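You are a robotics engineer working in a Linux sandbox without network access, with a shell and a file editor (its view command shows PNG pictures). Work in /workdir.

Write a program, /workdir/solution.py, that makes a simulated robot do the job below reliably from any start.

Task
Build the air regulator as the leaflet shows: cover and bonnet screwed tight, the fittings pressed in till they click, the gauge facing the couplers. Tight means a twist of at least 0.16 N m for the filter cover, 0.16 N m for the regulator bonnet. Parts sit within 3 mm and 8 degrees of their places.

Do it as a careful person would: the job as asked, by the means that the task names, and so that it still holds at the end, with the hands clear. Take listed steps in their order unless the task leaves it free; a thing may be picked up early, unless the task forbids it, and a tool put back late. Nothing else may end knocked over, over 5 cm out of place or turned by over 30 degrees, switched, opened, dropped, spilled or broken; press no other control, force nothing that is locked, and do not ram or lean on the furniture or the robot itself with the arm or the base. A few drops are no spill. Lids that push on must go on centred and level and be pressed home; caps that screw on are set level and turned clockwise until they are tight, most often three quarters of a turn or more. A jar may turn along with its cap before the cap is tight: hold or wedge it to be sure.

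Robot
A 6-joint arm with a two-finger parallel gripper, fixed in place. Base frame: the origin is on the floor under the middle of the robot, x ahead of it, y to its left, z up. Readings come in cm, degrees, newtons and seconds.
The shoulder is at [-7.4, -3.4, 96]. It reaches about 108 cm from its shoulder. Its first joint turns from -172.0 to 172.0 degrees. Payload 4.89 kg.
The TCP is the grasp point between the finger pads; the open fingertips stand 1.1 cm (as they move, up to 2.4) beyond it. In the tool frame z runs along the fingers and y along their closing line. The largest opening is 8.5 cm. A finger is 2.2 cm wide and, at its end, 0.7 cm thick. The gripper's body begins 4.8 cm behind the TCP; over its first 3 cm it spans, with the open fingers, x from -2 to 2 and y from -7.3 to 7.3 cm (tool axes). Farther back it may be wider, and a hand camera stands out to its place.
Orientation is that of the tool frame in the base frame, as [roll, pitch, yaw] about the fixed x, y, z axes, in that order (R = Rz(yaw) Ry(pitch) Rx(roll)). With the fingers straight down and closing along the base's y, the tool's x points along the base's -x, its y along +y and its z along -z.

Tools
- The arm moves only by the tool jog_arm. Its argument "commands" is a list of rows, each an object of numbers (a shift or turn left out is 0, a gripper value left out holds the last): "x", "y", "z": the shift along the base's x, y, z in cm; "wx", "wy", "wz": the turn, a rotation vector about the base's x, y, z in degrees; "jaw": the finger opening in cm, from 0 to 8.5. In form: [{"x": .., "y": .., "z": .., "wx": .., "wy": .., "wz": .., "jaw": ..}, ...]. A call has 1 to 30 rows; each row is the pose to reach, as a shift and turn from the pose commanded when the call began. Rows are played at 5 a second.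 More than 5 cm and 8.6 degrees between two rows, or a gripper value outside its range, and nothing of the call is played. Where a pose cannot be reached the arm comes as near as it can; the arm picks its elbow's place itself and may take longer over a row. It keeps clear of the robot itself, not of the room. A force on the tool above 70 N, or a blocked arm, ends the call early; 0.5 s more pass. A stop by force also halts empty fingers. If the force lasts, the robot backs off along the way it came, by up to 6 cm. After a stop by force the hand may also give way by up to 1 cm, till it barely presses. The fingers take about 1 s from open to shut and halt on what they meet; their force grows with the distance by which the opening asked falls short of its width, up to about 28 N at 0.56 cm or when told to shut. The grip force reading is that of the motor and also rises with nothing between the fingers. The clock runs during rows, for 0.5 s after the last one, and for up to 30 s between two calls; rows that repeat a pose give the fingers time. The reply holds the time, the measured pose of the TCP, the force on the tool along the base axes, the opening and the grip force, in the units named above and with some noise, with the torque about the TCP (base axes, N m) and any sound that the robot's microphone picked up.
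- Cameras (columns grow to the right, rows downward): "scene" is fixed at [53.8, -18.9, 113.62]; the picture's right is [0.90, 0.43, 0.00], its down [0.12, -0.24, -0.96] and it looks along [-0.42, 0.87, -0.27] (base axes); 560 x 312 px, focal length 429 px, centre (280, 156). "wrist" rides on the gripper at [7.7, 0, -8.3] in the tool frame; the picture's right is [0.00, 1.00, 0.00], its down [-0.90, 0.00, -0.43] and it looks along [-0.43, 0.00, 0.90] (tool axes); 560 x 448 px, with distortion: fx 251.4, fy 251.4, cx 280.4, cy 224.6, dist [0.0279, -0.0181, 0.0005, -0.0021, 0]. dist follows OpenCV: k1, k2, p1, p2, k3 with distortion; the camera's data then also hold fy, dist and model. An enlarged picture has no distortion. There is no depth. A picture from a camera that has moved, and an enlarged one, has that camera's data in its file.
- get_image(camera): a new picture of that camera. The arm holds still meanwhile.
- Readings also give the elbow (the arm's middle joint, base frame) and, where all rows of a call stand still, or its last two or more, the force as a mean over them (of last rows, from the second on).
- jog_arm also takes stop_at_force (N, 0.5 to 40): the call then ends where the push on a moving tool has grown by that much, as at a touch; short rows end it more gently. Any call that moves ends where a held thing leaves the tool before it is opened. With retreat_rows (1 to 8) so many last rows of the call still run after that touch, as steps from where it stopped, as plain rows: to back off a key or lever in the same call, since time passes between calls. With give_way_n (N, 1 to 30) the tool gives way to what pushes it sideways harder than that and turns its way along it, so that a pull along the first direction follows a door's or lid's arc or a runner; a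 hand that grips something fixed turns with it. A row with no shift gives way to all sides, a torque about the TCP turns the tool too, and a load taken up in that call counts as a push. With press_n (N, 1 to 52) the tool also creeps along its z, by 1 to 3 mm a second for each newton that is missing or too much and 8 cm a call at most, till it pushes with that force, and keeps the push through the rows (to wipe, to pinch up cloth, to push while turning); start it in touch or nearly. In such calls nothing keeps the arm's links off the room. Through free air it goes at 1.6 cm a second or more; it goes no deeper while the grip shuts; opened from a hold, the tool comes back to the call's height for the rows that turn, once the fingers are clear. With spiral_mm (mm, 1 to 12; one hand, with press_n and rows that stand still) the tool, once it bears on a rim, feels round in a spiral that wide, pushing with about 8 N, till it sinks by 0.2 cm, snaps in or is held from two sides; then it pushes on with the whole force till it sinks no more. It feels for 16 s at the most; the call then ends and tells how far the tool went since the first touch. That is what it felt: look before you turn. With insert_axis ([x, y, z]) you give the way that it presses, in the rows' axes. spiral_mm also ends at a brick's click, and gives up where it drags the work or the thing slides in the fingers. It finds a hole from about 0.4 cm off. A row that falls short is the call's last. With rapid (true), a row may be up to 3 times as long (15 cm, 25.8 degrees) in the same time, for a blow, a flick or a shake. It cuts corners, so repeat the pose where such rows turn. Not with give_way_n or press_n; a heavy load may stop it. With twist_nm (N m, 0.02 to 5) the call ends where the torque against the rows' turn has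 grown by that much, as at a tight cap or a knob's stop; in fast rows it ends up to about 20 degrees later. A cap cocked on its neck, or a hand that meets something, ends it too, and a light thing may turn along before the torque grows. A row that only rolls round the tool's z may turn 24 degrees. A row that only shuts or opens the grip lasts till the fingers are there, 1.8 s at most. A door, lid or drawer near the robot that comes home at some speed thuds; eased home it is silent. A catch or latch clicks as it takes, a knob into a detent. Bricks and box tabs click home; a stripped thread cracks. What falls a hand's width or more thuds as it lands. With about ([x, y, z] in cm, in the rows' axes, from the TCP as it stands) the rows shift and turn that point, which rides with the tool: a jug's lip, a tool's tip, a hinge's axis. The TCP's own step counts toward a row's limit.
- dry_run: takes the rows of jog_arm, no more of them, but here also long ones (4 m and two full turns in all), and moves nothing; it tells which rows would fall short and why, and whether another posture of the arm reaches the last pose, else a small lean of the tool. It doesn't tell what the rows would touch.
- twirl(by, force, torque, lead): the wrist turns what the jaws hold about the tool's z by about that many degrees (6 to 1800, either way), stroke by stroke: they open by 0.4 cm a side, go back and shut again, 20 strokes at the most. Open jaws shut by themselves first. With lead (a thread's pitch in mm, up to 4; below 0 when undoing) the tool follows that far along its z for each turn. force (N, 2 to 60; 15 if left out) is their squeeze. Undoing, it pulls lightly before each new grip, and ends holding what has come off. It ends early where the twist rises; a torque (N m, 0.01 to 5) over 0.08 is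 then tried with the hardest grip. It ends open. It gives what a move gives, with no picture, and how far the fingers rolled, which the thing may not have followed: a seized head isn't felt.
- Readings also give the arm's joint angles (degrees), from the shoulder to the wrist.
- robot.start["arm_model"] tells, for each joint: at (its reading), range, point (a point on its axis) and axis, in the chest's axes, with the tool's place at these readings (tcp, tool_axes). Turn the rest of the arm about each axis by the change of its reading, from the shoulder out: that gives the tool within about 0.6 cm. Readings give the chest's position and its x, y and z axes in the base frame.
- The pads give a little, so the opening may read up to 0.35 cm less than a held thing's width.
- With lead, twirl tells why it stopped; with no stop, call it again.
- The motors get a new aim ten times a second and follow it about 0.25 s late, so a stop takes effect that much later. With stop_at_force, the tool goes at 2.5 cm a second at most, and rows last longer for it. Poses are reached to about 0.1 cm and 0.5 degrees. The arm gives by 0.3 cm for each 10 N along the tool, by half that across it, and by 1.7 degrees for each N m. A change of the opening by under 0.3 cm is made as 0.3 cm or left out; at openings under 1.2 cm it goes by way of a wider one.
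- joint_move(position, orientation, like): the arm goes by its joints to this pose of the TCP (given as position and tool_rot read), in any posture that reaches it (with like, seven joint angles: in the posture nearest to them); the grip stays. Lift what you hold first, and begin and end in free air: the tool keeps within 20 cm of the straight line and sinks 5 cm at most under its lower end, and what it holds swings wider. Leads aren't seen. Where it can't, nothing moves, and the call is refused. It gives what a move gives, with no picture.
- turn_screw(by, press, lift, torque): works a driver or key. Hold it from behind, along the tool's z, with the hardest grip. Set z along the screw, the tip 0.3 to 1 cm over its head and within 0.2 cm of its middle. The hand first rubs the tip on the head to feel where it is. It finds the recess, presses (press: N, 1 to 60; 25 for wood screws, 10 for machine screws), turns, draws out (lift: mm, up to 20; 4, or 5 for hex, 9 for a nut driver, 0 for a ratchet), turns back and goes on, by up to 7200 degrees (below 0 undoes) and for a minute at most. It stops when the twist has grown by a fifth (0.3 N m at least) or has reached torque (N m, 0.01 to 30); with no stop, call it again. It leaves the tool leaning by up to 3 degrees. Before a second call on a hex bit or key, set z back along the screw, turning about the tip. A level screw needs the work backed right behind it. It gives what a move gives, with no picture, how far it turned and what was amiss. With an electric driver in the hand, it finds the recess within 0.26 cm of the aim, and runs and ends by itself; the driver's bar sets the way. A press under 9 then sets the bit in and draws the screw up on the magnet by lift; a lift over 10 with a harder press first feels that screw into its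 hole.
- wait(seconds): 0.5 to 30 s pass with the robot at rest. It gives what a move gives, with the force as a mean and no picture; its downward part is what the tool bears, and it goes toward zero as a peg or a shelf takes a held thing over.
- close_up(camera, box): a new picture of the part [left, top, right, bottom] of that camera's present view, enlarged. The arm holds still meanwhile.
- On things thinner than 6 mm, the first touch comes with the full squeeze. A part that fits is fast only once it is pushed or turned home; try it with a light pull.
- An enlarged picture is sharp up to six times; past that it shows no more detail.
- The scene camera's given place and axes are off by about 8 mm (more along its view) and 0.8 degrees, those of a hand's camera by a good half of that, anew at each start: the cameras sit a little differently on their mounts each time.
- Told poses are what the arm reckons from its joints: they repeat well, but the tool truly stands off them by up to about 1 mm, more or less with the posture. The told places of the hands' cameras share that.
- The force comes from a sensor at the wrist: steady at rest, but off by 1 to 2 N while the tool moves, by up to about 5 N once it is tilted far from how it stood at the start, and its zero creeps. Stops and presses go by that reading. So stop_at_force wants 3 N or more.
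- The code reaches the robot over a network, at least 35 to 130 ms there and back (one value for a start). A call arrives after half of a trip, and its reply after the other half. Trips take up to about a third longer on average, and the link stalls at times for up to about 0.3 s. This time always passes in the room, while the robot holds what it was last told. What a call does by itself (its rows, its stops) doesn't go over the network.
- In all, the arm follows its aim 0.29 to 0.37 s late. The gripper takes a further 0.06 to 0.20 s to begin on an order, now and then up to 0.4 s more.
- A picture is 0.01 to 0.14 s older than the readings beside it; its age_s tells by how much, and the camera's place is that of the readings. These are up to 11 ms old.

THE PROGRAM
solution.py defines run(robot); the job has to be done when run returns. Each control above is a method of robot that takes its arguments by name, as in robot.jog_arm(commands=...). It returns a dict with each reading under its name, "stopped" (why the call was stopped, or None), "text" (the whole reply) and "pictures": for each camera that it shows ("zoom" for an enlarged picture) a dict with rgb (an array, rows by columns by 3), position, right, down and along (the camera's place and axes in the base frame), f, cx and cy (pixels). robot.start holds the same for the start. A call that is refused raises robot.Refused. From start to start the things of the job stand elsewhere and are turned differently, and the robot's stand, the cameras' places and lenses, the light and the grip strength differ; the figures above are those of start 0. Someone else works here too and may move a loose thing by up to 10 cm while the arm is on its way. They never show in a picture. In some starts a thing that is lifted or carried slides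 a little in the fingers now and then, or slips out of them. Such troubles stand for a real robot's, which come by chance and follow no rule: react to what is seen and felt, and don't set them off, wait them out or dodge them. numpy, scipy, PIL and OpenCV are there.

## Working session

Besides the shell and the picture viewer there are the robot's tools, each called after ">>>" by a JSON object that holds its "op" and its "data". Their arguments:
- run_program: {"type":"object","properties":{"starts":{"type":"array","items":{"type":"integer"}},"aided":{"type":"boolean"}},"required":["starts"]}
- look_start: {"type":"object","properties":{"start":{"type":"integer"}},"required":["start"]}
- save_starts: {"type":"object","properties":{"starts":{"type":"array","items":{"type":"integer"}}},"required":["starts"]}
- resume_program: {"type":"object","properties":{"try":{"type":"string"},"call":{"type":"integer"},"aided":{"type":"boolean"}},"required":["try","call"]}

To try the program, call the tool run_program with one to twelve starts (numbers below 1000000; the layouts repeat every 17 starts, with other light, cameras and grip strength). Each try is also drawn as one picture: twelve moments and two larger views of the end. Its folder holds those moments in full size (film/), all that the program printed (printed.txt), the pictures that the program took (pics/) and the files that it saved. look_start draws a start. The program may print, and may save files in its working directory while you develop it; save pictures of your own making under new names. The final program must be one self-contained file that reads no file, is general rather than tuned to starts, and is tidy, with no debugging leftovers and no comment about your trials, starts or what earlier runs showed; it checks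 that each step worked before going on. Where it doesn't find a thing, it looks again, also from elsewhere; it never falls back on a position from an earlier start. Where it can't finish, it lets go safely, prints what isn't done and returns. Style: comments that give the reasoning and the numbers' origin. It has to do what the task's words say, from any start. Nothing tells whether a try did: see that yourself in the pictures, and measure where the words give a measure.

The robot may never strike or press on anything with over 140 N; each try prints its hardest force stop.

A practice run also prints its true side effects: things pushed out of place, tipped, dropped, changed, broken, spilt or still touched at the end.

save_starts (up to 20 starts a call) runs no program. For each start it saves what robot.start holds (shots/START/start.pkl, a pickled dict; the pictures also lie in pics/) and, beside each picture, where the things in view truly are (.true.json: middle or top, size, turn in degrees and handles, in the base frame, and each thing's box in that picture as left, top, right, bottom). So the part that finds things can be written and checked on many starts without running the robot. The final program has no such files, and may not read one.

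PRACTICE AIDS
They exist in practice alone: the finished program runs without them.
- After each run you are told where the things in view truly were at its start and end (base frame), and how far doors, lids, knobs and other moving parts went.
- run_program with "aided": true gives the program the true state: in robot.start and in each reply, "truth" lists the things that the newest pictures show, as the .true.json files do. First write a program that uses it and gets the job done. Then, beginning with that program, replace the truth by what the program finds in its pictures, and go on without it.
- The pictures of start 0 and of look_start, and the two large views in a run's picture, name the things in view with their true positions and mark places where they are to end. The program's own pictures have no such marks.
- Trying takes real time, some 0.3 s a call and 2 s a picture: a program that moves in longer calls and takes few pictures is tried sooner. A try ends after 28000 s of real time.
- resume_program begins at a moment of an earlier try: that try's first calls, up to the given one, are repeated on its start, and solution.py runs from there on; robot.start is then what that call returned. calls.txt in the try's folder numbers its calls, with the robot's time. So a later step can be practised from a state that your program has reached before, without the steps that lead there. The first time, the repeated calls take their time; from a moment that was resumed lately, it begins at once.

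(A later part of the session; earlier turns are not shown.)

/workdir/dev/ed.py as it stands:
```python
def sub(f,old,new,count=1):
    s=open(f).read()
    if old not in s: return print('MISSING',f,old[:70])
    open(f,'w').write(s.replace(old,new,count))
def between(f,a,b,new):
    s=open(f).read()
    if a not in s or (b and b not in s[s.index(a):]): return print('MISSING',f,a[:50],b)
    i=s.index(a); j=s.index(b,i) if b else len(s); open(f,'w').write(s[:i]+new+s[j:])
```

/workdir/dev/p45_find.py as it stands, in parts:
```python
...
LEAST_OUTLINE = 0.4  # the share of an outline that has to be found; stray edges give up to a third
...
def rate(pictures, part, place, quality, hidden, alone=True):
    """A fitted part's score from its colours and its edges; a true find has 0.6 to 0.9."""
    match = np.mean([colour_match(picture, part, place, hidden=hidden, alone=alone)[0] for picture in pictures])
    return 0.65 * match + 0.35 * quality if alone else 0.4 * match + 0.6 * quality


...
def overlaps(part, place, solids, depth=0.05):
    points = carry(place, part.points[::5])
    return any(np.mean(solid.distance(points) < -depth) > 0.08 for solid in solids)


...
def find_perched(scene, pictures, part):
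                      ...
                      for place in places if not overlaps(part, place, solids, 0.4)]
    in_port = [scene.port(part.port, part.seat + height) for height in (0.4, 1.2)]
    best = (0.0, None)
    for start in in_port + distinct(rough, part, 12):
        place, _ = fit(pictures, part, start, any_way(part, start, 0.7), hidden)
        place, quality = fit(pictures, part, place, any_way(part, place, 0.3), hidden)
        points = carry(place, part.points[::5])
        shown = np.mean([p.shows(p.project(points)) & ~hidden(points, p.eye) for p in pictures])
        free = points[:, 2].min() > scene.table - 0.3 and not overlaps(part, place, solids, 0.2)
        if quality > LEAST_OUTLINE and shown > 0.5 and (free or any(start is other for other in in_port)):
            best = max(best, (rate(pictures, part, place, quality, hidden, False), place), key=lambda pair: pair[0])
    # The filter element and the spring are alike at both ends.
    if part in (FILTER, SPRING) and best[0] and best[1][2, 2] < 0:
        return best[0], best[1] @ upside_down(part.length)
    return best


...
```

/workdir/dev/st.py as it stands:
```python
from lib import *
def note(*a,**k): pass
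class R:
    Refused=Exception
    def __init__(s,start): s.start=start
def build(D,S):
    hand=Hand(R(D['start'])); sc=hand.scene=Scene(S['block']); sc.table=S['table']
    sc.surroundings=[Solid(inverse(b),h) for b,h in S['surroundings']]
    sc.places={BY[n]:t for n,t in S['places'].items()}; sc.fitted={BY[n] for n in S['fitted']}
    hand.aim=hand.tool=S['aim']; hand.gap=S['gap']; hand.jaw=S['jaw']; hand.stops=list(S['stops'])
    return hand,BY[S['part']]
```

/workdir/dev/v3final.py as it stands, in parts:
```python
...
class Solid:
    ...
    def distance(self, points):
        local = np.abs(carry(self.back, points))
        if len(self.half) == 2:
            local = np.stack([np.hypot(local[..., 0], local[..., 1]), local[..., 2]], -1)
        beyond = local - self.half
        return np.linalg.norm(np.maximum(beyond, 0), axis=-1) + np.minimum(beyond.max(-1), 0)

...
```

```bash
cd /workdir/dev; sed -n 275,385p p70_job.py; cat e43.py; cat off.py; cat x8.py; ls /workdir
```

```text
        picture = self.picture_of(part, place)
        found, _, quality = settle([picture], part, place, 0.4, self.hiders(part), self.scene.table)
        distance, angle = gap_between(found @ pose(part.middle), place @ pose(part.middle))
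        note("hover", part=part.name, score=quality, distance=distance, angle=angle, place=found)
        # In the hand's shadow colours tell little, so the outline decides.
        if quality < LEAST_OUTLINE or distance > 0.45 or angle > 7:
            hand.stops.append(grasp.tool)
            raise Trouble(f"the {part.name} is no longer where it was")
        tool = found @ inverse(grasp.grip)
        hand.go([shifted(tool, UP * (hand.aim - tool)[2, 3])])
        self.close_on(part, tool, grasp.width)
        del self.scene.places[part]
        hand.held, hand.width, self.taken_at = part, grasp.width, tool
        picture = self.picture_of(part, found)
        # The fingers have centred the part, but its height is still that of its rest.
        held = hand.tool @ grasp.grip
        held = shifted(held, UP * (carry(found, part.middle) - carry(held, part.middle))[2])
        hand.grip = inverse(hand.tool) @ held
        self.traced = trace(picture, part, held, self.hiders(part))

    def check_grip(self):
        """Measure how the part has slid between the pads, which keep it in the tool's x-z plane."""
        hand, part = self.hand, self.hand.held
        held, hidden = hand.tool @ hand.grip, self.hiders(part)
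        picture = self.picture_of(part, held)
        x, y, z = hand.tool[:3, :3].T

        def slides(shape, reach):
            # The gauge's round case can also roll between the pads.
            roll = swing(held[:3, 0], 20 * reach, held[:3, :3] @ (shape.middle - DIAL))
            return [slide(x, reach), slide(z, reach)] + [roll] * (part is GAUGE)

        quality = 0.0
        for reach in (0.4, 1.0) if self.traced else ():
            place, quality = fit([picture], self.traced, held, slides(self.traced, reach))
            # A swing hardly shows on a part that faces the camera, so it has to fit clearly better.
            swung, better = fit([picture], self.traced, held, slides(self.traced, reach) + [swing(y, 20 * reach)])
            if better > quality + 0.04:
                place, quality = swung, better
            if quality > 0.65:
                break
        note("grip", part=part.name, q=quality, n=self.traced and len(self.traced.points))
        if quality <= 0.65:
            starts = [turned(shifted(held, step * held[:3, 2]), y * angle, hand.tool[:3, 3] + z)
                      for step in (0, -0.8, 0.8) for angle in (0, -15, 15, -30, 30)]
            fits = [fit([picture], part, start, slides(part, 0.6) + [swing(y, 10)], hidden) for start in starts]
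            score, place = max(((rate([picture], part, *found, hidden, alone=False), found[0]) for found in fits),
                               key=lambda pair: pair[0])
            note("grip anew", score=score)
            if score < 0.55:
                raise Trouble(f"the {part.name} cannot be made out in the fingers")
            self.traced = trace(picture, part, place, hidden)
        note("slid", tip=(inverse(hand.tool) @ place - hand.grip)[:3, 3], angle=gap_between(place, held)[1])
        hand.grip = inverse(hand.tool) @ place

    def let_go(self):
        """Take the load off the held part, open the fingers and lift them over it."""
        hand, part = self.hand, self.hand.held
        if (hand.tool - hand.aim)[2, 3] > 0.1:
            hand.go([shifted(hand.aim, UP * (hand.tool - hand.aim)[2, 3])])
        self.scene.places[part], hand.held = hand.tool @ hand.grip, None
        hand.go([hand.aim] * 3, hand.width + LETTING_GO)
        top = carry(self.scene.places[part], part.points)[:, 2].max()
        lowest = carry(hand.aim, outline(hand.jaw)[:, :3])[:, 2].min()
        hand.go(line(hand.aim, shifted(hand.aim, UP * max(1, top - lowest + 1)), 1.0))

    def lay_down(self, tool):
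        """Lower the held part to the tool pose `tool`, or till it touches, and let it go."""
        hand = self.hand
        hand.travel(shifted(tool, UP * max(2, hand.cruising(tool, outline(hand.gap, hand.held, hand.grip)))))
        hand.go(line(hand.aim, shifted(tool, UP * 1.0), 0.5) + line(shifted(tool, UP * 1.0), tool, 0.15),
                stop_at_force=4)
        self.let_go()

    def recover(self):
        """After a trouble, let go of a fitted part, and leave a held one where it was taken, or
        failing that right below the hand."""
        hand = self.hand
        if hand.held is None and hand.gap > hand.jaw + 0.3:
            hand.go([hand.aim] * 3, hand.gap + LETTING_GO)
        try:
            if hand.held is not None:
                self.rise()
                self.lay_down(self.taken_at)
                hand.stops.append(self.taken_at)
        except Trouble:
            if hand.held is not None:
                drop = carry(hand.tool @ hand.grip, hand.held.points)[:, 2].min() - self.scene.table
                hand.go(line(hand.aim, shifted(hand.aim, -UP * drop), 0.3), stop_at_force=4)
                self.let_go()

    # -- Setting in -----------------------------------------------------------

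    def entry(self, part):
        """The height at which a part's lower end can first meet something in its port."""
        tops = [other.seat + other.length for other in self.scene.fitted if other.port == part.port]
        return max(tops + [NECK_HEIGHT if part.port in NECKS else 0.0])

    def aim_at_port(self, planner):
        """Hold the part over its port, as the pictures from there show both. Returns its pose when set in."""
        hand, scene, part = self.hand, self.scene, self.hand.held
        looked = False
        for _ in range(4):
            planner.refresh()
            seat = planner.seat_for(hand.grip, hand.width, hand.aim)
            if seat is None:
                raise Trouble(f"there is no room to set the {part.name} in")
            over = shifted(seat, UP * (self.entry(part) + 2 - release_height(part))) @ inverse(hand.grip)
            hand.travel(shifted(over, UP * max(0, hand.cruising(over, outline(hand.gap, part, hand.grip)))))
            block, grip = scene.block, hand.grip
            picture = hand.shoot(around(scene.port(part.port)[:3, 3], 7))
exec(open('off.py').read())
S,P,part,t=case('042_start14',70,'filter cover'); hidden=behind(S.solids(part))
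up=pose(np.array(t['centre'])-UP*2.65)
for st in (up,up@upside_down(5.3)):
    pl=st
    for r in (.7,.3): pl,q=fit(P,part,pl,any_way(part,pl,r),hidden)
    print('q %.2f score %.2f'%(q,rate(P,part,pl,q,hidden,False)),show(part,pl,t),overlaps(part,pl,S.solids(part),.2))
s,pl=find_perched(S,P,part); print(s,show(part,pl,t))
pl,h,S,part=planner('042_start9',443,'hose nipple'); place=S.places[part]
G=list(grasps(part,place,S.table)); print(len(G),'reach',h.reaches([g.tool for g in G]).sum(),'best room',max(h.room([g.tool],outline(g.opening),pl.solids)[0] for g in G[::3]))
print([np.round(s.distance(carry(place,part.points)).min(),1) for s in S.surroundings])
exec(open('st.py').read())
import functools
@functools.lru_cache(2)
def load(run):
    d=pickle.load(open('/workdir/runs/%s/log2.pkl'%run,'rb')); L=d['log']
    def pic(c):
        p=Picture(L[c-1][2]['pictures']['zoom'],d['correction']); p.sort_colours(d['wood']); return p
    cs=[i+1 for i in range(len(L)) if L[i][0]=='close_up']
    def truth(c):
        T={}
        for i in range(c):
            for t in L[i][2].get('truth') or []: T[t['name']]=t
        return T
    def block(c):
        b=truth(c)['regulator block']; return pose([*b['centre'][:2],d['block'][2,3]],turn(UP*b['yaw']))
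    first=int(open('/workdir/runs/%s/notes.txt'%run).readline().split()[0])
    sv=[c for c in cs if c<first-3][-6:]
    tm=TableMap([pic(c) for c in sv],block(sv[-1]))
    return pic,cs,truth,block,tm.stands()+tm.leaflet()
def case(run,call,name):
    pic,cs,truth,block,sur=load(run); part=BY[name]
    S=Scene(block(call)); S.surroundings=list(sur)
    for p in PARTS[:PARTS.index(part)]: S.places[p]=S.port(p.port,p.seat); S.fitted.add(p)
    return S,[pic(c) for c in cs if c<=call][-2:],part,truth(call)[name]
def show(part,place,t): return 'err %s z %s x %s'%(np.round(carry(place,part.middle)-t['centre'],2),np.round(place[:3,2],2),np.round(place[:3,0],2))
def planner(run,call,name,place=None):
    S,P,part,t=case(run,call,name); d=pickle.load(open('/workdir/runs/%s/log2.pkl'%run,'rb'))
    h=Hand(R(d['start'])); h.read([x[2] for x in d['log'][:call] if 'tool_rot' in x[2]][-1]); h.aim=h.tool; h.jaw=h.gap; h.scene=S
    if place is None:
        take_stock(S,P); 
        s,pl=find_perched(S,P,part)
        if part not in S.places or settle(P,part,S.places[part],.2,behind(S.solids(part)),S.table)[2]<.45: S.places[part]=pl
    return Planner(h,part),h,S,part

# fault injection: flipped dial belief; drops in transit
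ONCE=set(); RNG=[None]; ARM=[None]
_face=Fitter.face_gauge
def face(self):
    if 'flip' not in ONCE and RNG[0].random()<0.2:
        ONCE.add('flip'); note('INJECT flip'); self.scene.places[GAUGE]=self.scene.places[GAUGE]@pose(rotation=turn(UP*180))
    return _face(self)
Fitter.face_gauge=face
_take=Fitter.take; COUNT={}
def take(self,part,grasp):
    if RNG[0] is None: RNG[0]=np.random.default_rng(int(abs(self.scene.block[0,3])*1000))
    _take(self,part,grasp)
    n=COUNT.get(part,0)
    if n<(2 if part is GAUGE else 1) and RNG[0].random()<(0.6 if part is GAUGE else 0.6):
        COUNT[part]=n+1; ARM[0]=RNG[0].uniform(0.15,1.0)
Fitter.take=take
_play=Arm.play
def play(self,poses,jaw=None,**o):
    if ARM[0] and self.held is not None and len(poses)>5:
        k=max(2,int(len(poses)*ARM[0])); ARM[0]=None
        _play(self,poses[:k],jaw,**o); note('INJECT drop',part=self.held.name,tool=self.tool)
        _play(self,[self.aim]*3,min(8.5,self.width+1.2)); return 'left the tool'
    return _play(self,poses,jaw,**o)
Arm.play=play
__pycache__
dev
pics
runs
shots
solution.py
start0
```

```bash
cd /workdir/dev; cat p00_head.py p20_shapes.py p40_scene.py
```

```text
"""Builds the air regulator as its leaflet shows.

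The wrist camera is first calibrated on the block's coloured rings and on the fingers, and a
survey of the table tells where the parts, the stands and the leaflet are. Then, for each part
in the leaflet's order:

1. A close look gives its pose, by fitting its drawn shape to the picture's colours and edges.
2. A grasp is chosen that has room both on the table and at the port. Where there is none, the
   part is first laid down elsewhere.
3. Over the port, new pictures tell whether the block has moved or the part has slid; the part
   is then lowered by feel.
4. A cap is screwed on till the wrist feels the twist, a fitting is pressed till it clicks, and
   the gauge is first turned to the front.

Each step is checked by sight, feel or sound. After a trouble the hand lays down what it holds,
looks for the part again and tries anew.
"""

import contextlib
import functools
import itertools
import math

import cv2
import numpy as np
from scipy.optimize import least_squares
from scipy.spatial.transform import Rotation


# ----------------------------------------------------------------------------
# Shapes. The sizes were measured on enlarged pictures of the parts. Each part
# has its z along its axis, with z = 0 at the end that goes onto the block.
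# ----------------------------------------------------------------------------

MATERIALS = ("wood", "brass", "black", "steel", "white", "green", "sky", "red", "yellow", "blue", "stand")


class Lathe:
    """A turned piece: its outline as (radius, height, material up to the next point)."""

    CELL = 0.02

    def __init__(self, outline, place=np.eye(4), square=False):
        self.place, self.back, self.square = place, inverse(place), square
        self.outline = np.array([point[:2] for point in outline], float)
        self.materials = [MATERIALS.index(point[2]) for point in outline[:-1]]
        # A map of the section, shaved by 0.04 cm so that the surface does not hide itself.
        cells = np.round(self.outline / self.CELL).astype(np.int32) + (0, 5)
        width, height = cells.max(0) + 6
        both = np.zeros((height, 2 * width), np.uint8)
        for side in (1, -1):
            cv2.fillPoly(both, [(cells * (side, 1) + (width, 0)).astype(np.int32)], 1)
        self.section = cv2.erode(both, np.ones((7, 7), np.uint8))[:, width:].astype(bool)

    def contains(self, points):
        local = carry(self.back, points)
        x, y = np.abs(local[..., 0]), np.abs(local[..., 1])
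        radius = np.maximum(x, y) if self.square else np.hypot(x, y)
        rows = np.clip(local[..., 2] / self.CELL + 5.5, 0, self.section.shape[0] - 1)
        columns = np.minimum(radius / self.CELL + 0.5, self.section.shape[1] - 1)
        return self.section[rows.astype(int), columns.astype(int)]

    def hull(self):
        """Cylinders (place, half sizes) that cover the piece: its thick span, and its thin ends."""
        radii, heights = self.outline.T * np.array([[1.42 if self.square else 1], [1]])
        thick = heights[radii > 0.75 * radii.max()]
        spans = [(thick.min(), thick.max(), radii.max())]
        for end in (heights < thick.min(), heights > thick.max()):
            if end.any():
                spans.append((min(heights[end].min(), thick.max()), max(heights[end].max(), thick.min()),
                              radii[end].max()))
        return [(self.place @ pose(UP * (low + high) / 2), (radius, (high - low) / 2)) for low, high, radius in spans]

    def ring(self, radius, height, spacing):
        """Points round the piece, with the outward direction at each."""
        count = 4 * max(2, round(radius * math.pi / 2 / spacing))
        angles = (np.arange(count) + 0.5) * 2 * math.pi / count
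        out = np.column_stack([np.cos(angles), np.sin(angles), np.zeros(count)])
        if not self.square:
            return out * radius + height * UP, out
        out = out / np.abs(out).max(1, keepdims=True)
        return out * radius + height * UP, np.trunc(out * 1.0001)

    def skin(self, spacing):
        """Points over the surface, with their normals and materials."""
        points, normals, materials = [], [], []
        for a, b, material in zip(self.outline, self.outline[1:], self.materials):
            length = np.linalg.norm(b - a)
            count = int(length / spacing + 0.6)
            for k in (np.arange(count) + 0.5) / max(count, 1):
                ring, out = self.ring(*(a + (b - a) * k), spacing)
                points.append(ring)
                normals.append((out * (b - a)[1] - UP * (b - a)[0]) / length)
                materials += [material] * len(ring)
        return (carry(self.place, np.vstack(points)), np.vstack(normals) @ self.place[:3, :3].T,
                np.array(materials))

    def edges(self, eye, spacing):
        """Points and directions of the rims, and of the flanks as seen from `eye`."""
        eye = carry(self.back, eye)
        points, directions = [], []
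        for radius, height in self.outline:
            if radius > 0:
                ring, out = self.ring(radius, height, 1.5 * spacing)
                points.append(ring)
                directions.append(np.cross(UP, out))
        for (r0, h0), (r1, h1) in zip(self.outline, self.outline[1:]):
            count = int((h1 - h0) / spacing * 1.5 + 0.5)
            if count < 1:
                continue
            if self.square:
                sides = [np.array([x, y, 0.0]) for x in (1, -1) for y in (1, -1)]
            else:
                cosine = (r0 + (r1 - r0) / (h1 - h0) * (eye[2] - h0)) / max(math.hypot(*eye[:2]), 1e-6)
                half = math.degrees(math.acos(cosine)) if abs(cosine) < 1 else None
                sides = [] if half is None else [heading(azimuth(eye) + s * half) for s in (1, -1)]
            for side in sides:
                a, b = side * r0 + h0 * UP, side * r1 + h1 * UP
                points.append(a + (b - a) * (np.arange(count)[:, None] + 0.5) / count)
                directions.append(np.tile(unit(b - a), (count, 1)))
        return carry(self.place, np.vstack(points)), np.vstack(directions) @ self.place[:3, :3].T


class Part:
    """One of the parts to be fitted.

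    `port` is where it goes and `seat` the height of its lower end over the block's top once
    it is home. `rests` are the ways in which it can rest on a table at z = 0, the usual one first.
    """

    layer = None

    def __init__(self, name, kind, length, pieces, port, seat, holds, rests):
        self.name, self.kind, self.length, self.pieces = name, kind, length, pieces
        self.port, self.seat = port, seat
        # By its ends, a cap is taken low down, so that the pad spans its mouth.
        low = 1.0 if kind == "cap" else 0.0
        self.holds = holds + [Hold((low, -0.45, length / 2), (low, 0.45, length / 2), length, UP, spare=True)]
        if kind == "fitting":
            self.holds.append(Hold(UP * 0.2, UP * 1.3, 1.0, spare=True))
        self.middle = UP * length / 2
        self.rests = [shifted(rest, -carry(rest, self.middle) * (1, 1, 0)) for rest in rests]
        skins = [piece.skin(0.28) for piece in pieces]
        self.points, self.normals, self.materials = (np.concatenate(column) for column in zip(*skins))
        self.colour = MATERIALS[np.bincount(self.materials).argmax()]
        self.radius = max(piece.outline[:, 0].max() for piece in pieces)
        self.hull = [cylinder for piece in pieces for cylinder in piece.hull()]

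    def rests_on(self, floor, place):
        """Whether the pose is one of the part's rests on a floor of that height."""
        height = carry(place, self.middle)[2] - floor
        return any(abs(carry(rest, self.middle)[2] - height) < 0.2 and np.abs(rest - place)[2, :3].max() < 0.05
                   for rest in self.rests)

    @functools.lru_cache(None)
    def looks(self, direction):
        """Seen from that direction: surface points, their materials and weights, and a halo of
        points 0.4 cm outside the outline."""
        towards = unit(direction)
        facing = self.normals @ towards
        seen = np.nonzero(facing > 0.3)[0]
        seen = seen[~self.hidden(self.points[seen], self.middle + 35 * towards)]
        seen = seen[::1 + len(seen) // 200]
        materials = self.materials[seen]
        # A small patch of another material tells more than its share of the area.
        weights = facing[seen] / np.sqrt(np.bincount(materials, facing[seen])[materials] + 10)
        axes = frame(towards, (0.6, 0.7, 0.4))[:, :2]
        mask = np.zeros((120, 120), np.uint8)
        mask[tuple(np.int32((self.points - self.middle) @ axes * 10 + 60.5).T[::-1])] = 1
        mask = cv2.dilate(mask, cv2.getStructuringElement(cv2.MORPH_ELLIPSE, (9, 9)))
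        border = cv2.findContours(mask, cv2.RETR_EXTERNAL, cv2.CHAIN_APPROX_NONE)[0][0][::3, 0]
        return self.points[seen], materials, weights / weights.sum(), self.middle + (border - 60) / 10 @ axes.T

    def hidden(self, points, eye):
        steps = np.linspace(0.25, 2.6, 26)[:, None] ** 2
        rays = points[:, None] + unit(eye - points)[:, None] * steps
        return np.any([piece.contains(rays).any(1) for piece in self.pieces], 0)

    def edges(self, eye, spacing):
        points, directions = (np.vstack(c) for c in zip(*(p.edges(eye, spacing) for p in self.pieces)))
        seen = ~self.hidden(points, eye)
        return points[seen], directions[seen]


class Coil(Part):
    """A spring is full of edges, so only the border of its colour is traced."""

    def edges(self, eye, spacing):
        points, directions = super().edges(eye, spacing)
        rays = unit(points - eye)
        sides = 0.12 * unit(np.cross(directions, rays))
        along = np.linspace(-4, 4, 81)[:, None, None] * rays
        right, left = (self.pieces[0].contains(points + k * sides + along).any(0) for k in (1, -1))
        border = right != left
        return points[border], np.where(right[:, None], directions, -directions)[border]

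    def layer(self, picture):
        return cv2.GaussianBlur(picture.like(self.colour), (0, 0), 1) / 2


class Hold:
    """Where the pads may take a part: on both sides of the line from `a` to `b`, `width` apart.

    `across` is their closing line; on a round part any line square to the axis will do. A spare
    hold only serves to get the part out of a tight spot.
    """

    def __init__(self, a, b, width, across=None, spare=False):
        self.line = np.linspace(np.array(a, float), np.array(b, float), 25)
        self.length, self.width, self.across, self.spare = math.dist(a, b), width, across, spare


def round_hold(low, high, width):
    return [Hold(UP * low, UP * high, width)]


class Lines:
    """Fixed edges: points, and the edge's direction at each.

    With a `layer`, an edge is a rise in that layer of a picture, from its right to its left.
    """

    def __init__(self, points, directions, layer=None):
        self.points, self.directions, self.layer = points, directions, layer
        self.middle = points.mean(0)

    def edges(self, eye, spacing):
        return self.points, self.directions


def marks(circles, half=None):
    """Level circles (x, y, z, radius), and a rectangle with those half sizes round them."""
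    circles, out = np.array(circles, float), np.array([heading(7.5 * k) for k in range(48)])
    points = [(circles[:, None, :3] + circles[:, None, 3:] * out).reshape(-1, 3)]
    directions = [np.tile(np.cross(UP, out), (len(circles), 1))]
    for along, side in itertools.product((0, 1), (1, -1)) if half else ():
        steps = np.arange(0.6 - half[along], half[along] - 0.6, 0.3)
        points.append(np.outer(steps, np.eye(3)[along]) + side * half[1 - along] * np.eye(3)[1 - along])
        directions.append(np.tile(np.eye(3)[along], (len(steps), 1)))
    return Lines(np.vstack(points), np.vstack(directions))


PAD_HALF, PAD_LENGTH = 1.1, 3.75


def fingertip(gap):
    """How far the fingertips stand beyond the TCP; they swing on links 5.5 cm long."""
    return math.sqrt(5.5 ** 2 - (gap / 2 - 0.68) ** 2) - 3.1


def pad_faces(gap):
    """The grey sides of the finger pads, in the tool frame, where black borders on them."""
    tip, points, directions = fingertip(gap), [], []
    for side in (1, -1):
        inner, outer = side * (gap / 2 + 0.14), side * (gap / 2 + 0.655)
        corners = np.array([(PAD_HALF, y, tip - back) for y, back in
                            ((inner, 0.2), (inner, PAD_LENGTH), (outer, PAD_LENGTH), (outer, 1.5))])
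        for a, b in zip(corners, corners[1:]):
            points.append(np.linspace(a, b, 18)[2:-2])
            directions.append(np.tile(side * unit(b - a), (14, 1)))
    return Lines(np.vstack(points), np.vstack(directions), lambda picture: picture.tones[..., 0])


# The block's frame lies in the middle of its top; x runs to the right and y to the back,
# as the leaflet shows it.
BLOCK_HALF, BLOCK_HEIGHT, NECK_HEIGHT = (10.2, 5.0), 2.8, 1.0
PORTS = {"in": (-8.2, -3.1), "red": (-4.1, -3.1), "yellow": (0.0, -3.1), "blue": (4.1, -3.1),
         "safe": (8.2, -3.1), "filter": (-6.8, 2.12), "valve": (0.2, 2.12), "gauge": (7.2, 2.12)}
RINGS = ("red", "yellow", "blue")
NECKS = {"filter": (1.55, 1.36), "valve": (1.35, 1.15)}  # the radii of their top faces
RING_CIRCLES = [(*PORTS[port], 0, radius) for port in RINGS for radius in (1.4, 0.73)]
RING_MARKS = marks(RING_CIRCLES)
BLOCK_MARKS = marks(RING_CIRCLES + [(*PORTS[port], 0, 0.62) for port in ("in", "safe", "gauge")]
                    + [(*PORTS[port], NECK_HEIGHT, radius) for port in NECKS for radius in NECKS[port]],
                    BLOCK_HALF)

# A wooden stand's frame lies in the middle of its top, with x along its three holes.
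STAND_HALF, STAND_HEIGHT = (8.0, 2.5), 2.2
STAND_MARKS = marks([(x, 0, 0, 0.6) for x in (-5.3, 0, 5.3)], STAND_HALF)
# The leaflet is an A3 card that leans back on a prop.
LEAFLET_HALF, LEAFLET_LEAN, LEAFLET_DEPTH = (21.0, 14.85), 27.0, 19.3

# All fittings end in the same brass stem with an O-ring.
STEM_LENGTH = 1.4
STEM = [(0, 0, "brass"), (0.35, 0, "brass"), (0.5, 0.18, "brass"), (0.5, 0.5, "black"),
        (0.5, 0.7, "brass"), (0.5, STEM_LENGTH, "brass")]
STANDING = np.eye(4)


def lying(height, slope=0.0, x=-UP):
    """On its side, with the axis at that height where z = 0."""
    return pose(UP * height, frame((1, 0, math.tan(math.radians(slope))), x))


def upside_down(length):
    return pose(UP * length, frame(-UP, (1, 0, 0)))


def coupler(colour):
    outline = STEM + [(0.95, 1.4, "brass"), (0.95, 2.6, colour), (1.1, 2.62, colour), (1.1, 4.78, colour),
                      (0.92, 4.88, "brass"), (0.9, 5.2, "brass"), (0.55, 5.2, "brass"), (0.55, 4.4, "brass"),
                      (0, 4.4)]
    part = Part(colour + " coupler", "fitting", 5.2, [Lathe(outline)], colour, -STEM_LENGTH,
                round_hold(2.6, 4.8, 2.2), [lying(1.1), upside_down(5.2)])
    part.colour = colour
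    return part


FILTER = Part("filter element", "insert", 4.0, [Lathe(
    [(0.75, 0, "white"), (1.1, 0, "white"), (1.2, 0.12, "white"), (1.2, 3.88, "white"), (1.1, 4, "white"),
     (0.75, 4, "white"), (0.75, 0)])],
    "filter", 0.0, round_hold(0.1, 3.9, 2.4), [STANDING, lying(1.2)])
COVER = Part("filter cover", "cap", 5.3, [Lathe(
    [(1.78, 0, "sky"), (2.1, 0, "sky"), (2.1, 4.4, "sky"), (2.05, 4.85, "sky"), (1.6, 5.3, "sky"), (0, 5.3, "sky"),
     (0, 4.9, "sky"), (1.78, 4.9, "sky"), (1.78, 0)])],
    "filter", 0.0, round_hold(0, 4.5, 4.2), [lying(2.1), STANDING, upside_down(5.3)])
PLUNGER = Part("valve plunger", "insert", 5.0, [Lathe(
    [(0, 0, "brass"), (0.88, 0, "brass"), (1, 0.15, "brass"), (1, 0.55, "black"), (1, 0.8, "brass"),
     (1, 2.5, "brass"), (0.9, 2.6, "brass"), (0.6, 2.6, "brass"), (0.6, 4.75, "brass"), (0.42, 5, "brass"), (0, 5)])],
    "valve", -1.6, round_hold(0.2, 2.5, 2.0) + round_hold(2.6, 4.75, 1.2), [STANDING, lying(1.0)])
# The spring is drawn as the tube that its coils fill; their ends rise and fall by a pitch of 0.4 cm.
SPRING = Coil("coil spring", "insert", 3.0, [Lathe(
    [(0.7, 0.25, "green"), (0.98, 0.25, "green"), (0.98, 2.75, "green"), (0.7, 2.75, "green"), (0.7, 0.25)])],
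    "valve", 1.2, round_hold(0, 3, 2.0), [STANDING, lying(1.0)])
BONNET = Part("regulator bonnet", "cap", 6.4, [Lathe(
    [(1.55, 0, "black"), (1.78, 0, "black"), (1.87, 0.12, "black"), (1.87, 4.5, "black"), (1.83, 5, "black"),
     (1.4, 5.25, "black"), (1.4, 6.25, "black"), (1.2, 6.4, "black"), (0, 6.4, "black"), (0, 4.9, "black"),
     (1.55, 4.9, "black"), (1.55, 0)])],
    "valve", 0.0, round_hold(0, 4.7, 3.8), [lying(1.9), STANDING, upside_down(6.4)])
# The gauge's dial looks along its x. It rests on a face, or on its rim and the tip of its stem.
DIAL = UP * 4.8  # the middle of its case
GAUGE = Part("pressure gauge", "fitting", 6.9, [
    Lathe(STEM + [(0, STEM_LENGTH)]),
    Lathe([(0, 1.4, "brass"), (0.7, 1.4, "brass"), (0.7, 2.75, "brass"), (0, 2.75)], square=True),
    Lathe([(0, 0, "black"), (1.97, 0, "black"), (2.1, 0.13, "black"), (2.1, 2.2, "black"), (1.92, 2.2, "white"),
           (0, 2.2)], pose(DIAL - (1.1, 0, 0), frame((1, 0, 0), UP)))],
    "gauge", -STEM_LENGTH,
    [Hold(DIAL - (1.1, 0, 0), DIAL + (1.1, 0, 0), 4.2, (0, 1, 0)), Hold(UP * 3.4, UP * 6.8, 2.2, (1, 0, 0))],
    [lying(1.1), lying(1.1, x=UP), lying(0.4, 20.7, (0, 1, 0)), lying(0.4, 20.7, (0, -1, 0))])
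SAFETY = Part("safety valve", "fitting", 5.8, [Lathe(
    STEM + [(0.95, 1.4, "brass"), (0.95, 2.4, "brass"), (0.8, 2.45, "brass"), (0.8, 2.9, "black"),
            (0.8, 3.2, "brass"), (0.8, 4.8, "brass"), (0.6, 5, "brass"), (0.2, 5, "steel"), (0.2, 5.4, "steel"),
            (0.5, 5.42, "steel"), (0.5, 5.7, "steel"), (0.4, 5.8, "steel"), (0, 5.8)])],
    "safe", -STEM_LENGTH, round_hold(2.6, 4.8, 1.6), [lying(1.1, -3.6)])
NIPPLE = Part("hose nipple", "fitting", 5.0, [Lathe(
    STEM[:-1] + [(0.5, 1.4, "steel"), (0.95, 1.4, "steel"), (0.95, 2.8, "steel"), (0.5, 2.92, "steel"),
                 (0.65, 3, "steel"), (0.5, 3.65, "steel"), (0.65, 3.72, "steel"), (0.5, 4.35, "steel"),
                 (0.62, 4.42, "steel"), (0.48, 5, "steel"), (0.3, 5, "steel"), (0.3, 4.4, "steel"), (0, 4.4)])],
    "in", -STEM_LENGTH, round_hold(1.4, 2.85, 1.9), [lying(0.95)])

# The leaflet's order, steps 2 to 9.
PARTS = [FILTER, COVER, PLUNGER, SPRING, BONNET, GAUGE, SAFETY, NIPPLE,
         coupler("blue"), coupler("yellow"), coupler("red")]

# ----------------------------------------------------------------------------
# Room for the hand. The hand is a set of balls (x, y, z, radius) in the tool
# frame, and the things on the table are boxes and cylinders.
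# ----------------------------------------------------------------------------

def balls(xs, ys, zs, radius):
    return [(x, y, z, radius) for x in xs for y in ys for z in zs]


@functools.lru_cache(None)
def hand_balls(gap):
    """The hand as the scene camera shows it; the balls far from the tips include 0.4 cm to spare."""
    tip, across = fingertip(gap), np.linspace(-PAD_HALF, PAD_HALF, 5)
    finger = balls(across, (0, 0.75), (tip,), 0)
    for back in np.linspace(0.6, 4.2, 7):  # the back of a finger slopes out to its knuckle
        finger += balls(across[::2], (0, 0.75), (tip - back,), 0)
        finger += balls((-0.85, 0, 0.85), (1.15 + 0.4 * back,), (tip - back,), 0)
    finger += balls((-0.7, 0.7), (0.8, 2.4), (tip - 4.9,), 0.9)
    side = np.array(finger) + (0, gap / 2, 0, 0)
    knuckle, elbow = np.array([gap / 2 + 1.9, tip - 5.6]), np.array([5.3 + 0.08 * gap, -8.2])
    links = [(x, *(knuckle + (elbow - knuckle) * k), 1.5) for x in (-0.8, 0.8) for k in (0, 0.33, 0.67, 1)]
    side = np.vstack([side, links])
    body = (balls((-1.1, 1.1), (-3, -1, 1, 3), (-5.8, -7.8), 1.3) + balls((0,), (0,), (-11, -14, -17, -20), 4.6)
            + balls((-4.2,), (-1.2, 1.2), (-9.2, -11.2), 1.9) + balls((0,), (0,), (-24.2,), 7.5)
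            + balls((8.2,), (-0.7, 0.7), (-9.7,), 2.25) + balls((5.8,), (0,), (-11.5,), 2.0))
    return np.vstack([side, side * (1, -1, 1, 1), body])


class Solid:
    """A box, or with two half sizes (radius, height) a cylinder, round the origin of `place`."""

    def __init__(self, place, half):
        self.back, self.half = inverse(place), np.array(half, float)

    def distance(self, points):
        local = np.abs(carry(self.back, points))
        if len(self.half) == 2:
            local = np.stack([np.hypot(local[..., 0], local[..., 1]), local[..., 2]], -1)
        beyond = local - self.half
        return np.linalg.norm(np.maximum(beyond, 0), axis=-1) + np.minimum(beyond.max(-1), 0)

    def hides(self, points, eye):
        """Whether the solid lies between each point and the eye."""
        a, ray = carry(self.back, eye), (points - eye) @ self.back[:3, :3].T + 1e-9
        half = self.half[[0, 0, 1]] if len(self.half) == 2 else self.half
        ends = np.sort([(-half - a) / ray, (half - a) / ray], 0)
        enter, leave = ends[0].max(1), ends[1].min(1)
        if len(self.half) == 2:
            flat = np.sum(ray[:, :2] ** 2, 1)
            middle = -(ray[:, :2] @ a[:2]) / flat
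            spread = np.sqrt(np.maximum(middle ** 2 - (a[:2] @ a[:2] - half[0] ** 2) / flat, 0))
            enter, leave = np.maximum(enter, middle - spread), np.minimum(leave, middle + spread)
        return (enter < leave) & (enter < 1) & (leave > 0)


def fingers(tool, gap):
    """The pads, the fingers, their links and the palm, a little enlarged, as things that hide others."""
    tip = fingertip(gap)
    return [Solid(tool @ pose((0, side * (gap / 2 + out), tip - back)), half) for side in (1, -1)
            for out, back, half in ((0.33, 1.85, (1.17, 0.4, 1.95)), (1.0, 2.4, (0.8, 0.5, 1.9)),
                                    (2.3, 6.6, (1.7, 2.3, 2.9)))] + [Solid(tool @ pose(-7.8 * UP), (2, 6, 2.6))]


def behind(solids):
    """A test for the points that these solids hide from an eye."""
    def hidden(points, eye):
        result = np.zeros(len(points), bool)
        for solid in solids:
            result |= solid.hides(points, eye)
        return result
    return hidden


def solids_of(part, place):
    return [Solid(place @ centre, half) for centre, half in part.hull]


def slab(top, half, height):
    return Solid(top @ pose(-UP * height / 2), (*half, height / 2))


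class Scene:
    """What stands where on the table."""

    def __init__(self, block):
        self.block = block
        self.table = block[2, 3] - BLOCK_HEIGHT
        self.surroundings = []  # the stands, the leaflet and the bounds of the workplace
        self.places = {}  # the pose of each part whose place is known
        self.fitted = set()  # the parts that sit in their ports

    def port(self, name, height=0.0):
        """The pose of an upright part over a port, with its x to the front."""
        return self.block @ pose((*PORTS[name], height), turn(-90 * UP))

    def over_block(self, place):
        return place[2, 3] - self.block[2, 3]

    def move_block(self, block):
        for part in self.fitted:
            self.places[part] = block @ inverse(self.block) @ self.places[part]
        self.block = block

    def on_block(self, without=None):
        return [solid for part in self.fitted if part is not without
                for solid in solids_of(part, self.places[part])]

    def fixed(self, without=None):
        """Everything but the loose parts."""
        necks = [Solid(self.port(neck), (radii[0] + 0.1, NECK_HEIGHT)) for neck, radii in NECKS.items()]
        return [slab(self.block, BLOCK_HALF, BLOCK_HEIGHT)] + necks + self.on_block(without) + self.surroundings

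    def solids(self, without=None):
        return self.fixed(without) + [solid for part, place in self.places.items()
                                      if part is not without and part not in self.fitted
                                      for solid in solids_of(part, place)]


def clearance(points, radii, solids, enough):
    """The least gap between each row of balls and the solids, up to `enough`."""
    gaps = np.full(points.shape[:2], float(enough))
    radii = np.broadcast_to(radii, gaps.shape)
    centres = points.mean(1)
    spans = (np.linalg.norm(points - centres[:, None], axis=-1) + radii).max(1)
    for solid in solids:
        near = solid.distance(centres) < spans + enough
        if near.any():
            gaps[near] = np.minimum(gaps[near], solid.distance(points[near]) - radii[near])
    return gaps.min(1)
```

```bash
cd /workdir/dev; cat > /tmp/e.py <<'EOF'
from ed import *
sub('p45_find.py', '''        free = points[:, 2].min() > scene.table - 0.3 and not overlaps(part, place, solids, 0.2)
        if quality > LEAST_OUTLINE and shown > 0.5 and (free or any(start is other for other in in_port)):
            best = max(best, (rate(pictures, part, place, quality, hidden, False), place), key=lambda pair: pair[0])
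''', '''        lowest = points[:, 2].min() - scene.table
        free = lowest > -0.3 and not overlaps(part, place, solids, 0.2)
        if quality > LEAST_OUTLINE and shown > 0.5 and (free or any(start is other for other in in_port)):
            # It has to rest on something. An upturned cap can pass for an upright one that floats.
            afloat = max(0, min(lowest, *(solid.distance(points).min() for solid in solids)) - 0.2)
            score = rate(pictures, part, place, quality, hidden, False) - 0.2 * min(afloat, 0.5)
            best = max(best, (score, place), key=lambda pair: pair[0])
''')
EOF
PYTHONPATH=. python /tmp/e.py; ./mk.sh x3.py; cat st.py; cat mk.sh; time python e43.py
```

```text
from lib import *
def note(*a,**k): pass
class R:
    Refused=Exception
    def __init__(s,start): s.start=start
def build(D,S):
    hand=Hand(R(D['start'])); sc=hand.scene=Scene(S['block']); sc.table=S['table']
    sc.surroundings=[Solid(inverse(b),h) for b,h in S['surroundings']]
    sc.places={BY[n]:t for n,t in S['places'].items()}; sc.fitted={BY[n] for n in S['fitted']}
    hand.aim=hand.tool=S['aim']; hand.gap=S['gap']; hand.jaw=S['jaw']; hand.stops=list(S['stops'])
    return hand,BY[S['part']]
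#!/bin/sh
cd /workdir/dev; cat p[0-9][0-9]_*.py "$@" > ../solution.py; python -m py_compile ../solution.py
q 0.62 score 0.76 err [-0.01  0.03  0.78] z [-0. -0.  1.] x [ 1. -0.  0.] False
q 0.60 score 0.76 err [-0.01  0.03 -0.07] z [ 0.    0.01 -1.  ] x [ 1. -0.  0.] False
0.7572125534865398 err [-0.    0.02 -0.05] z [-0.    0.01 -1.  ] x [ 1. -0. -0.]
264 reach 84 best room -0.14480486109181712
[np.float64(46.5), np.float64(23.1), np.float64(1.5), np.float64(17.7)]
real	0m31.444s
user	0m42.475s
sys	0m2.685s
```

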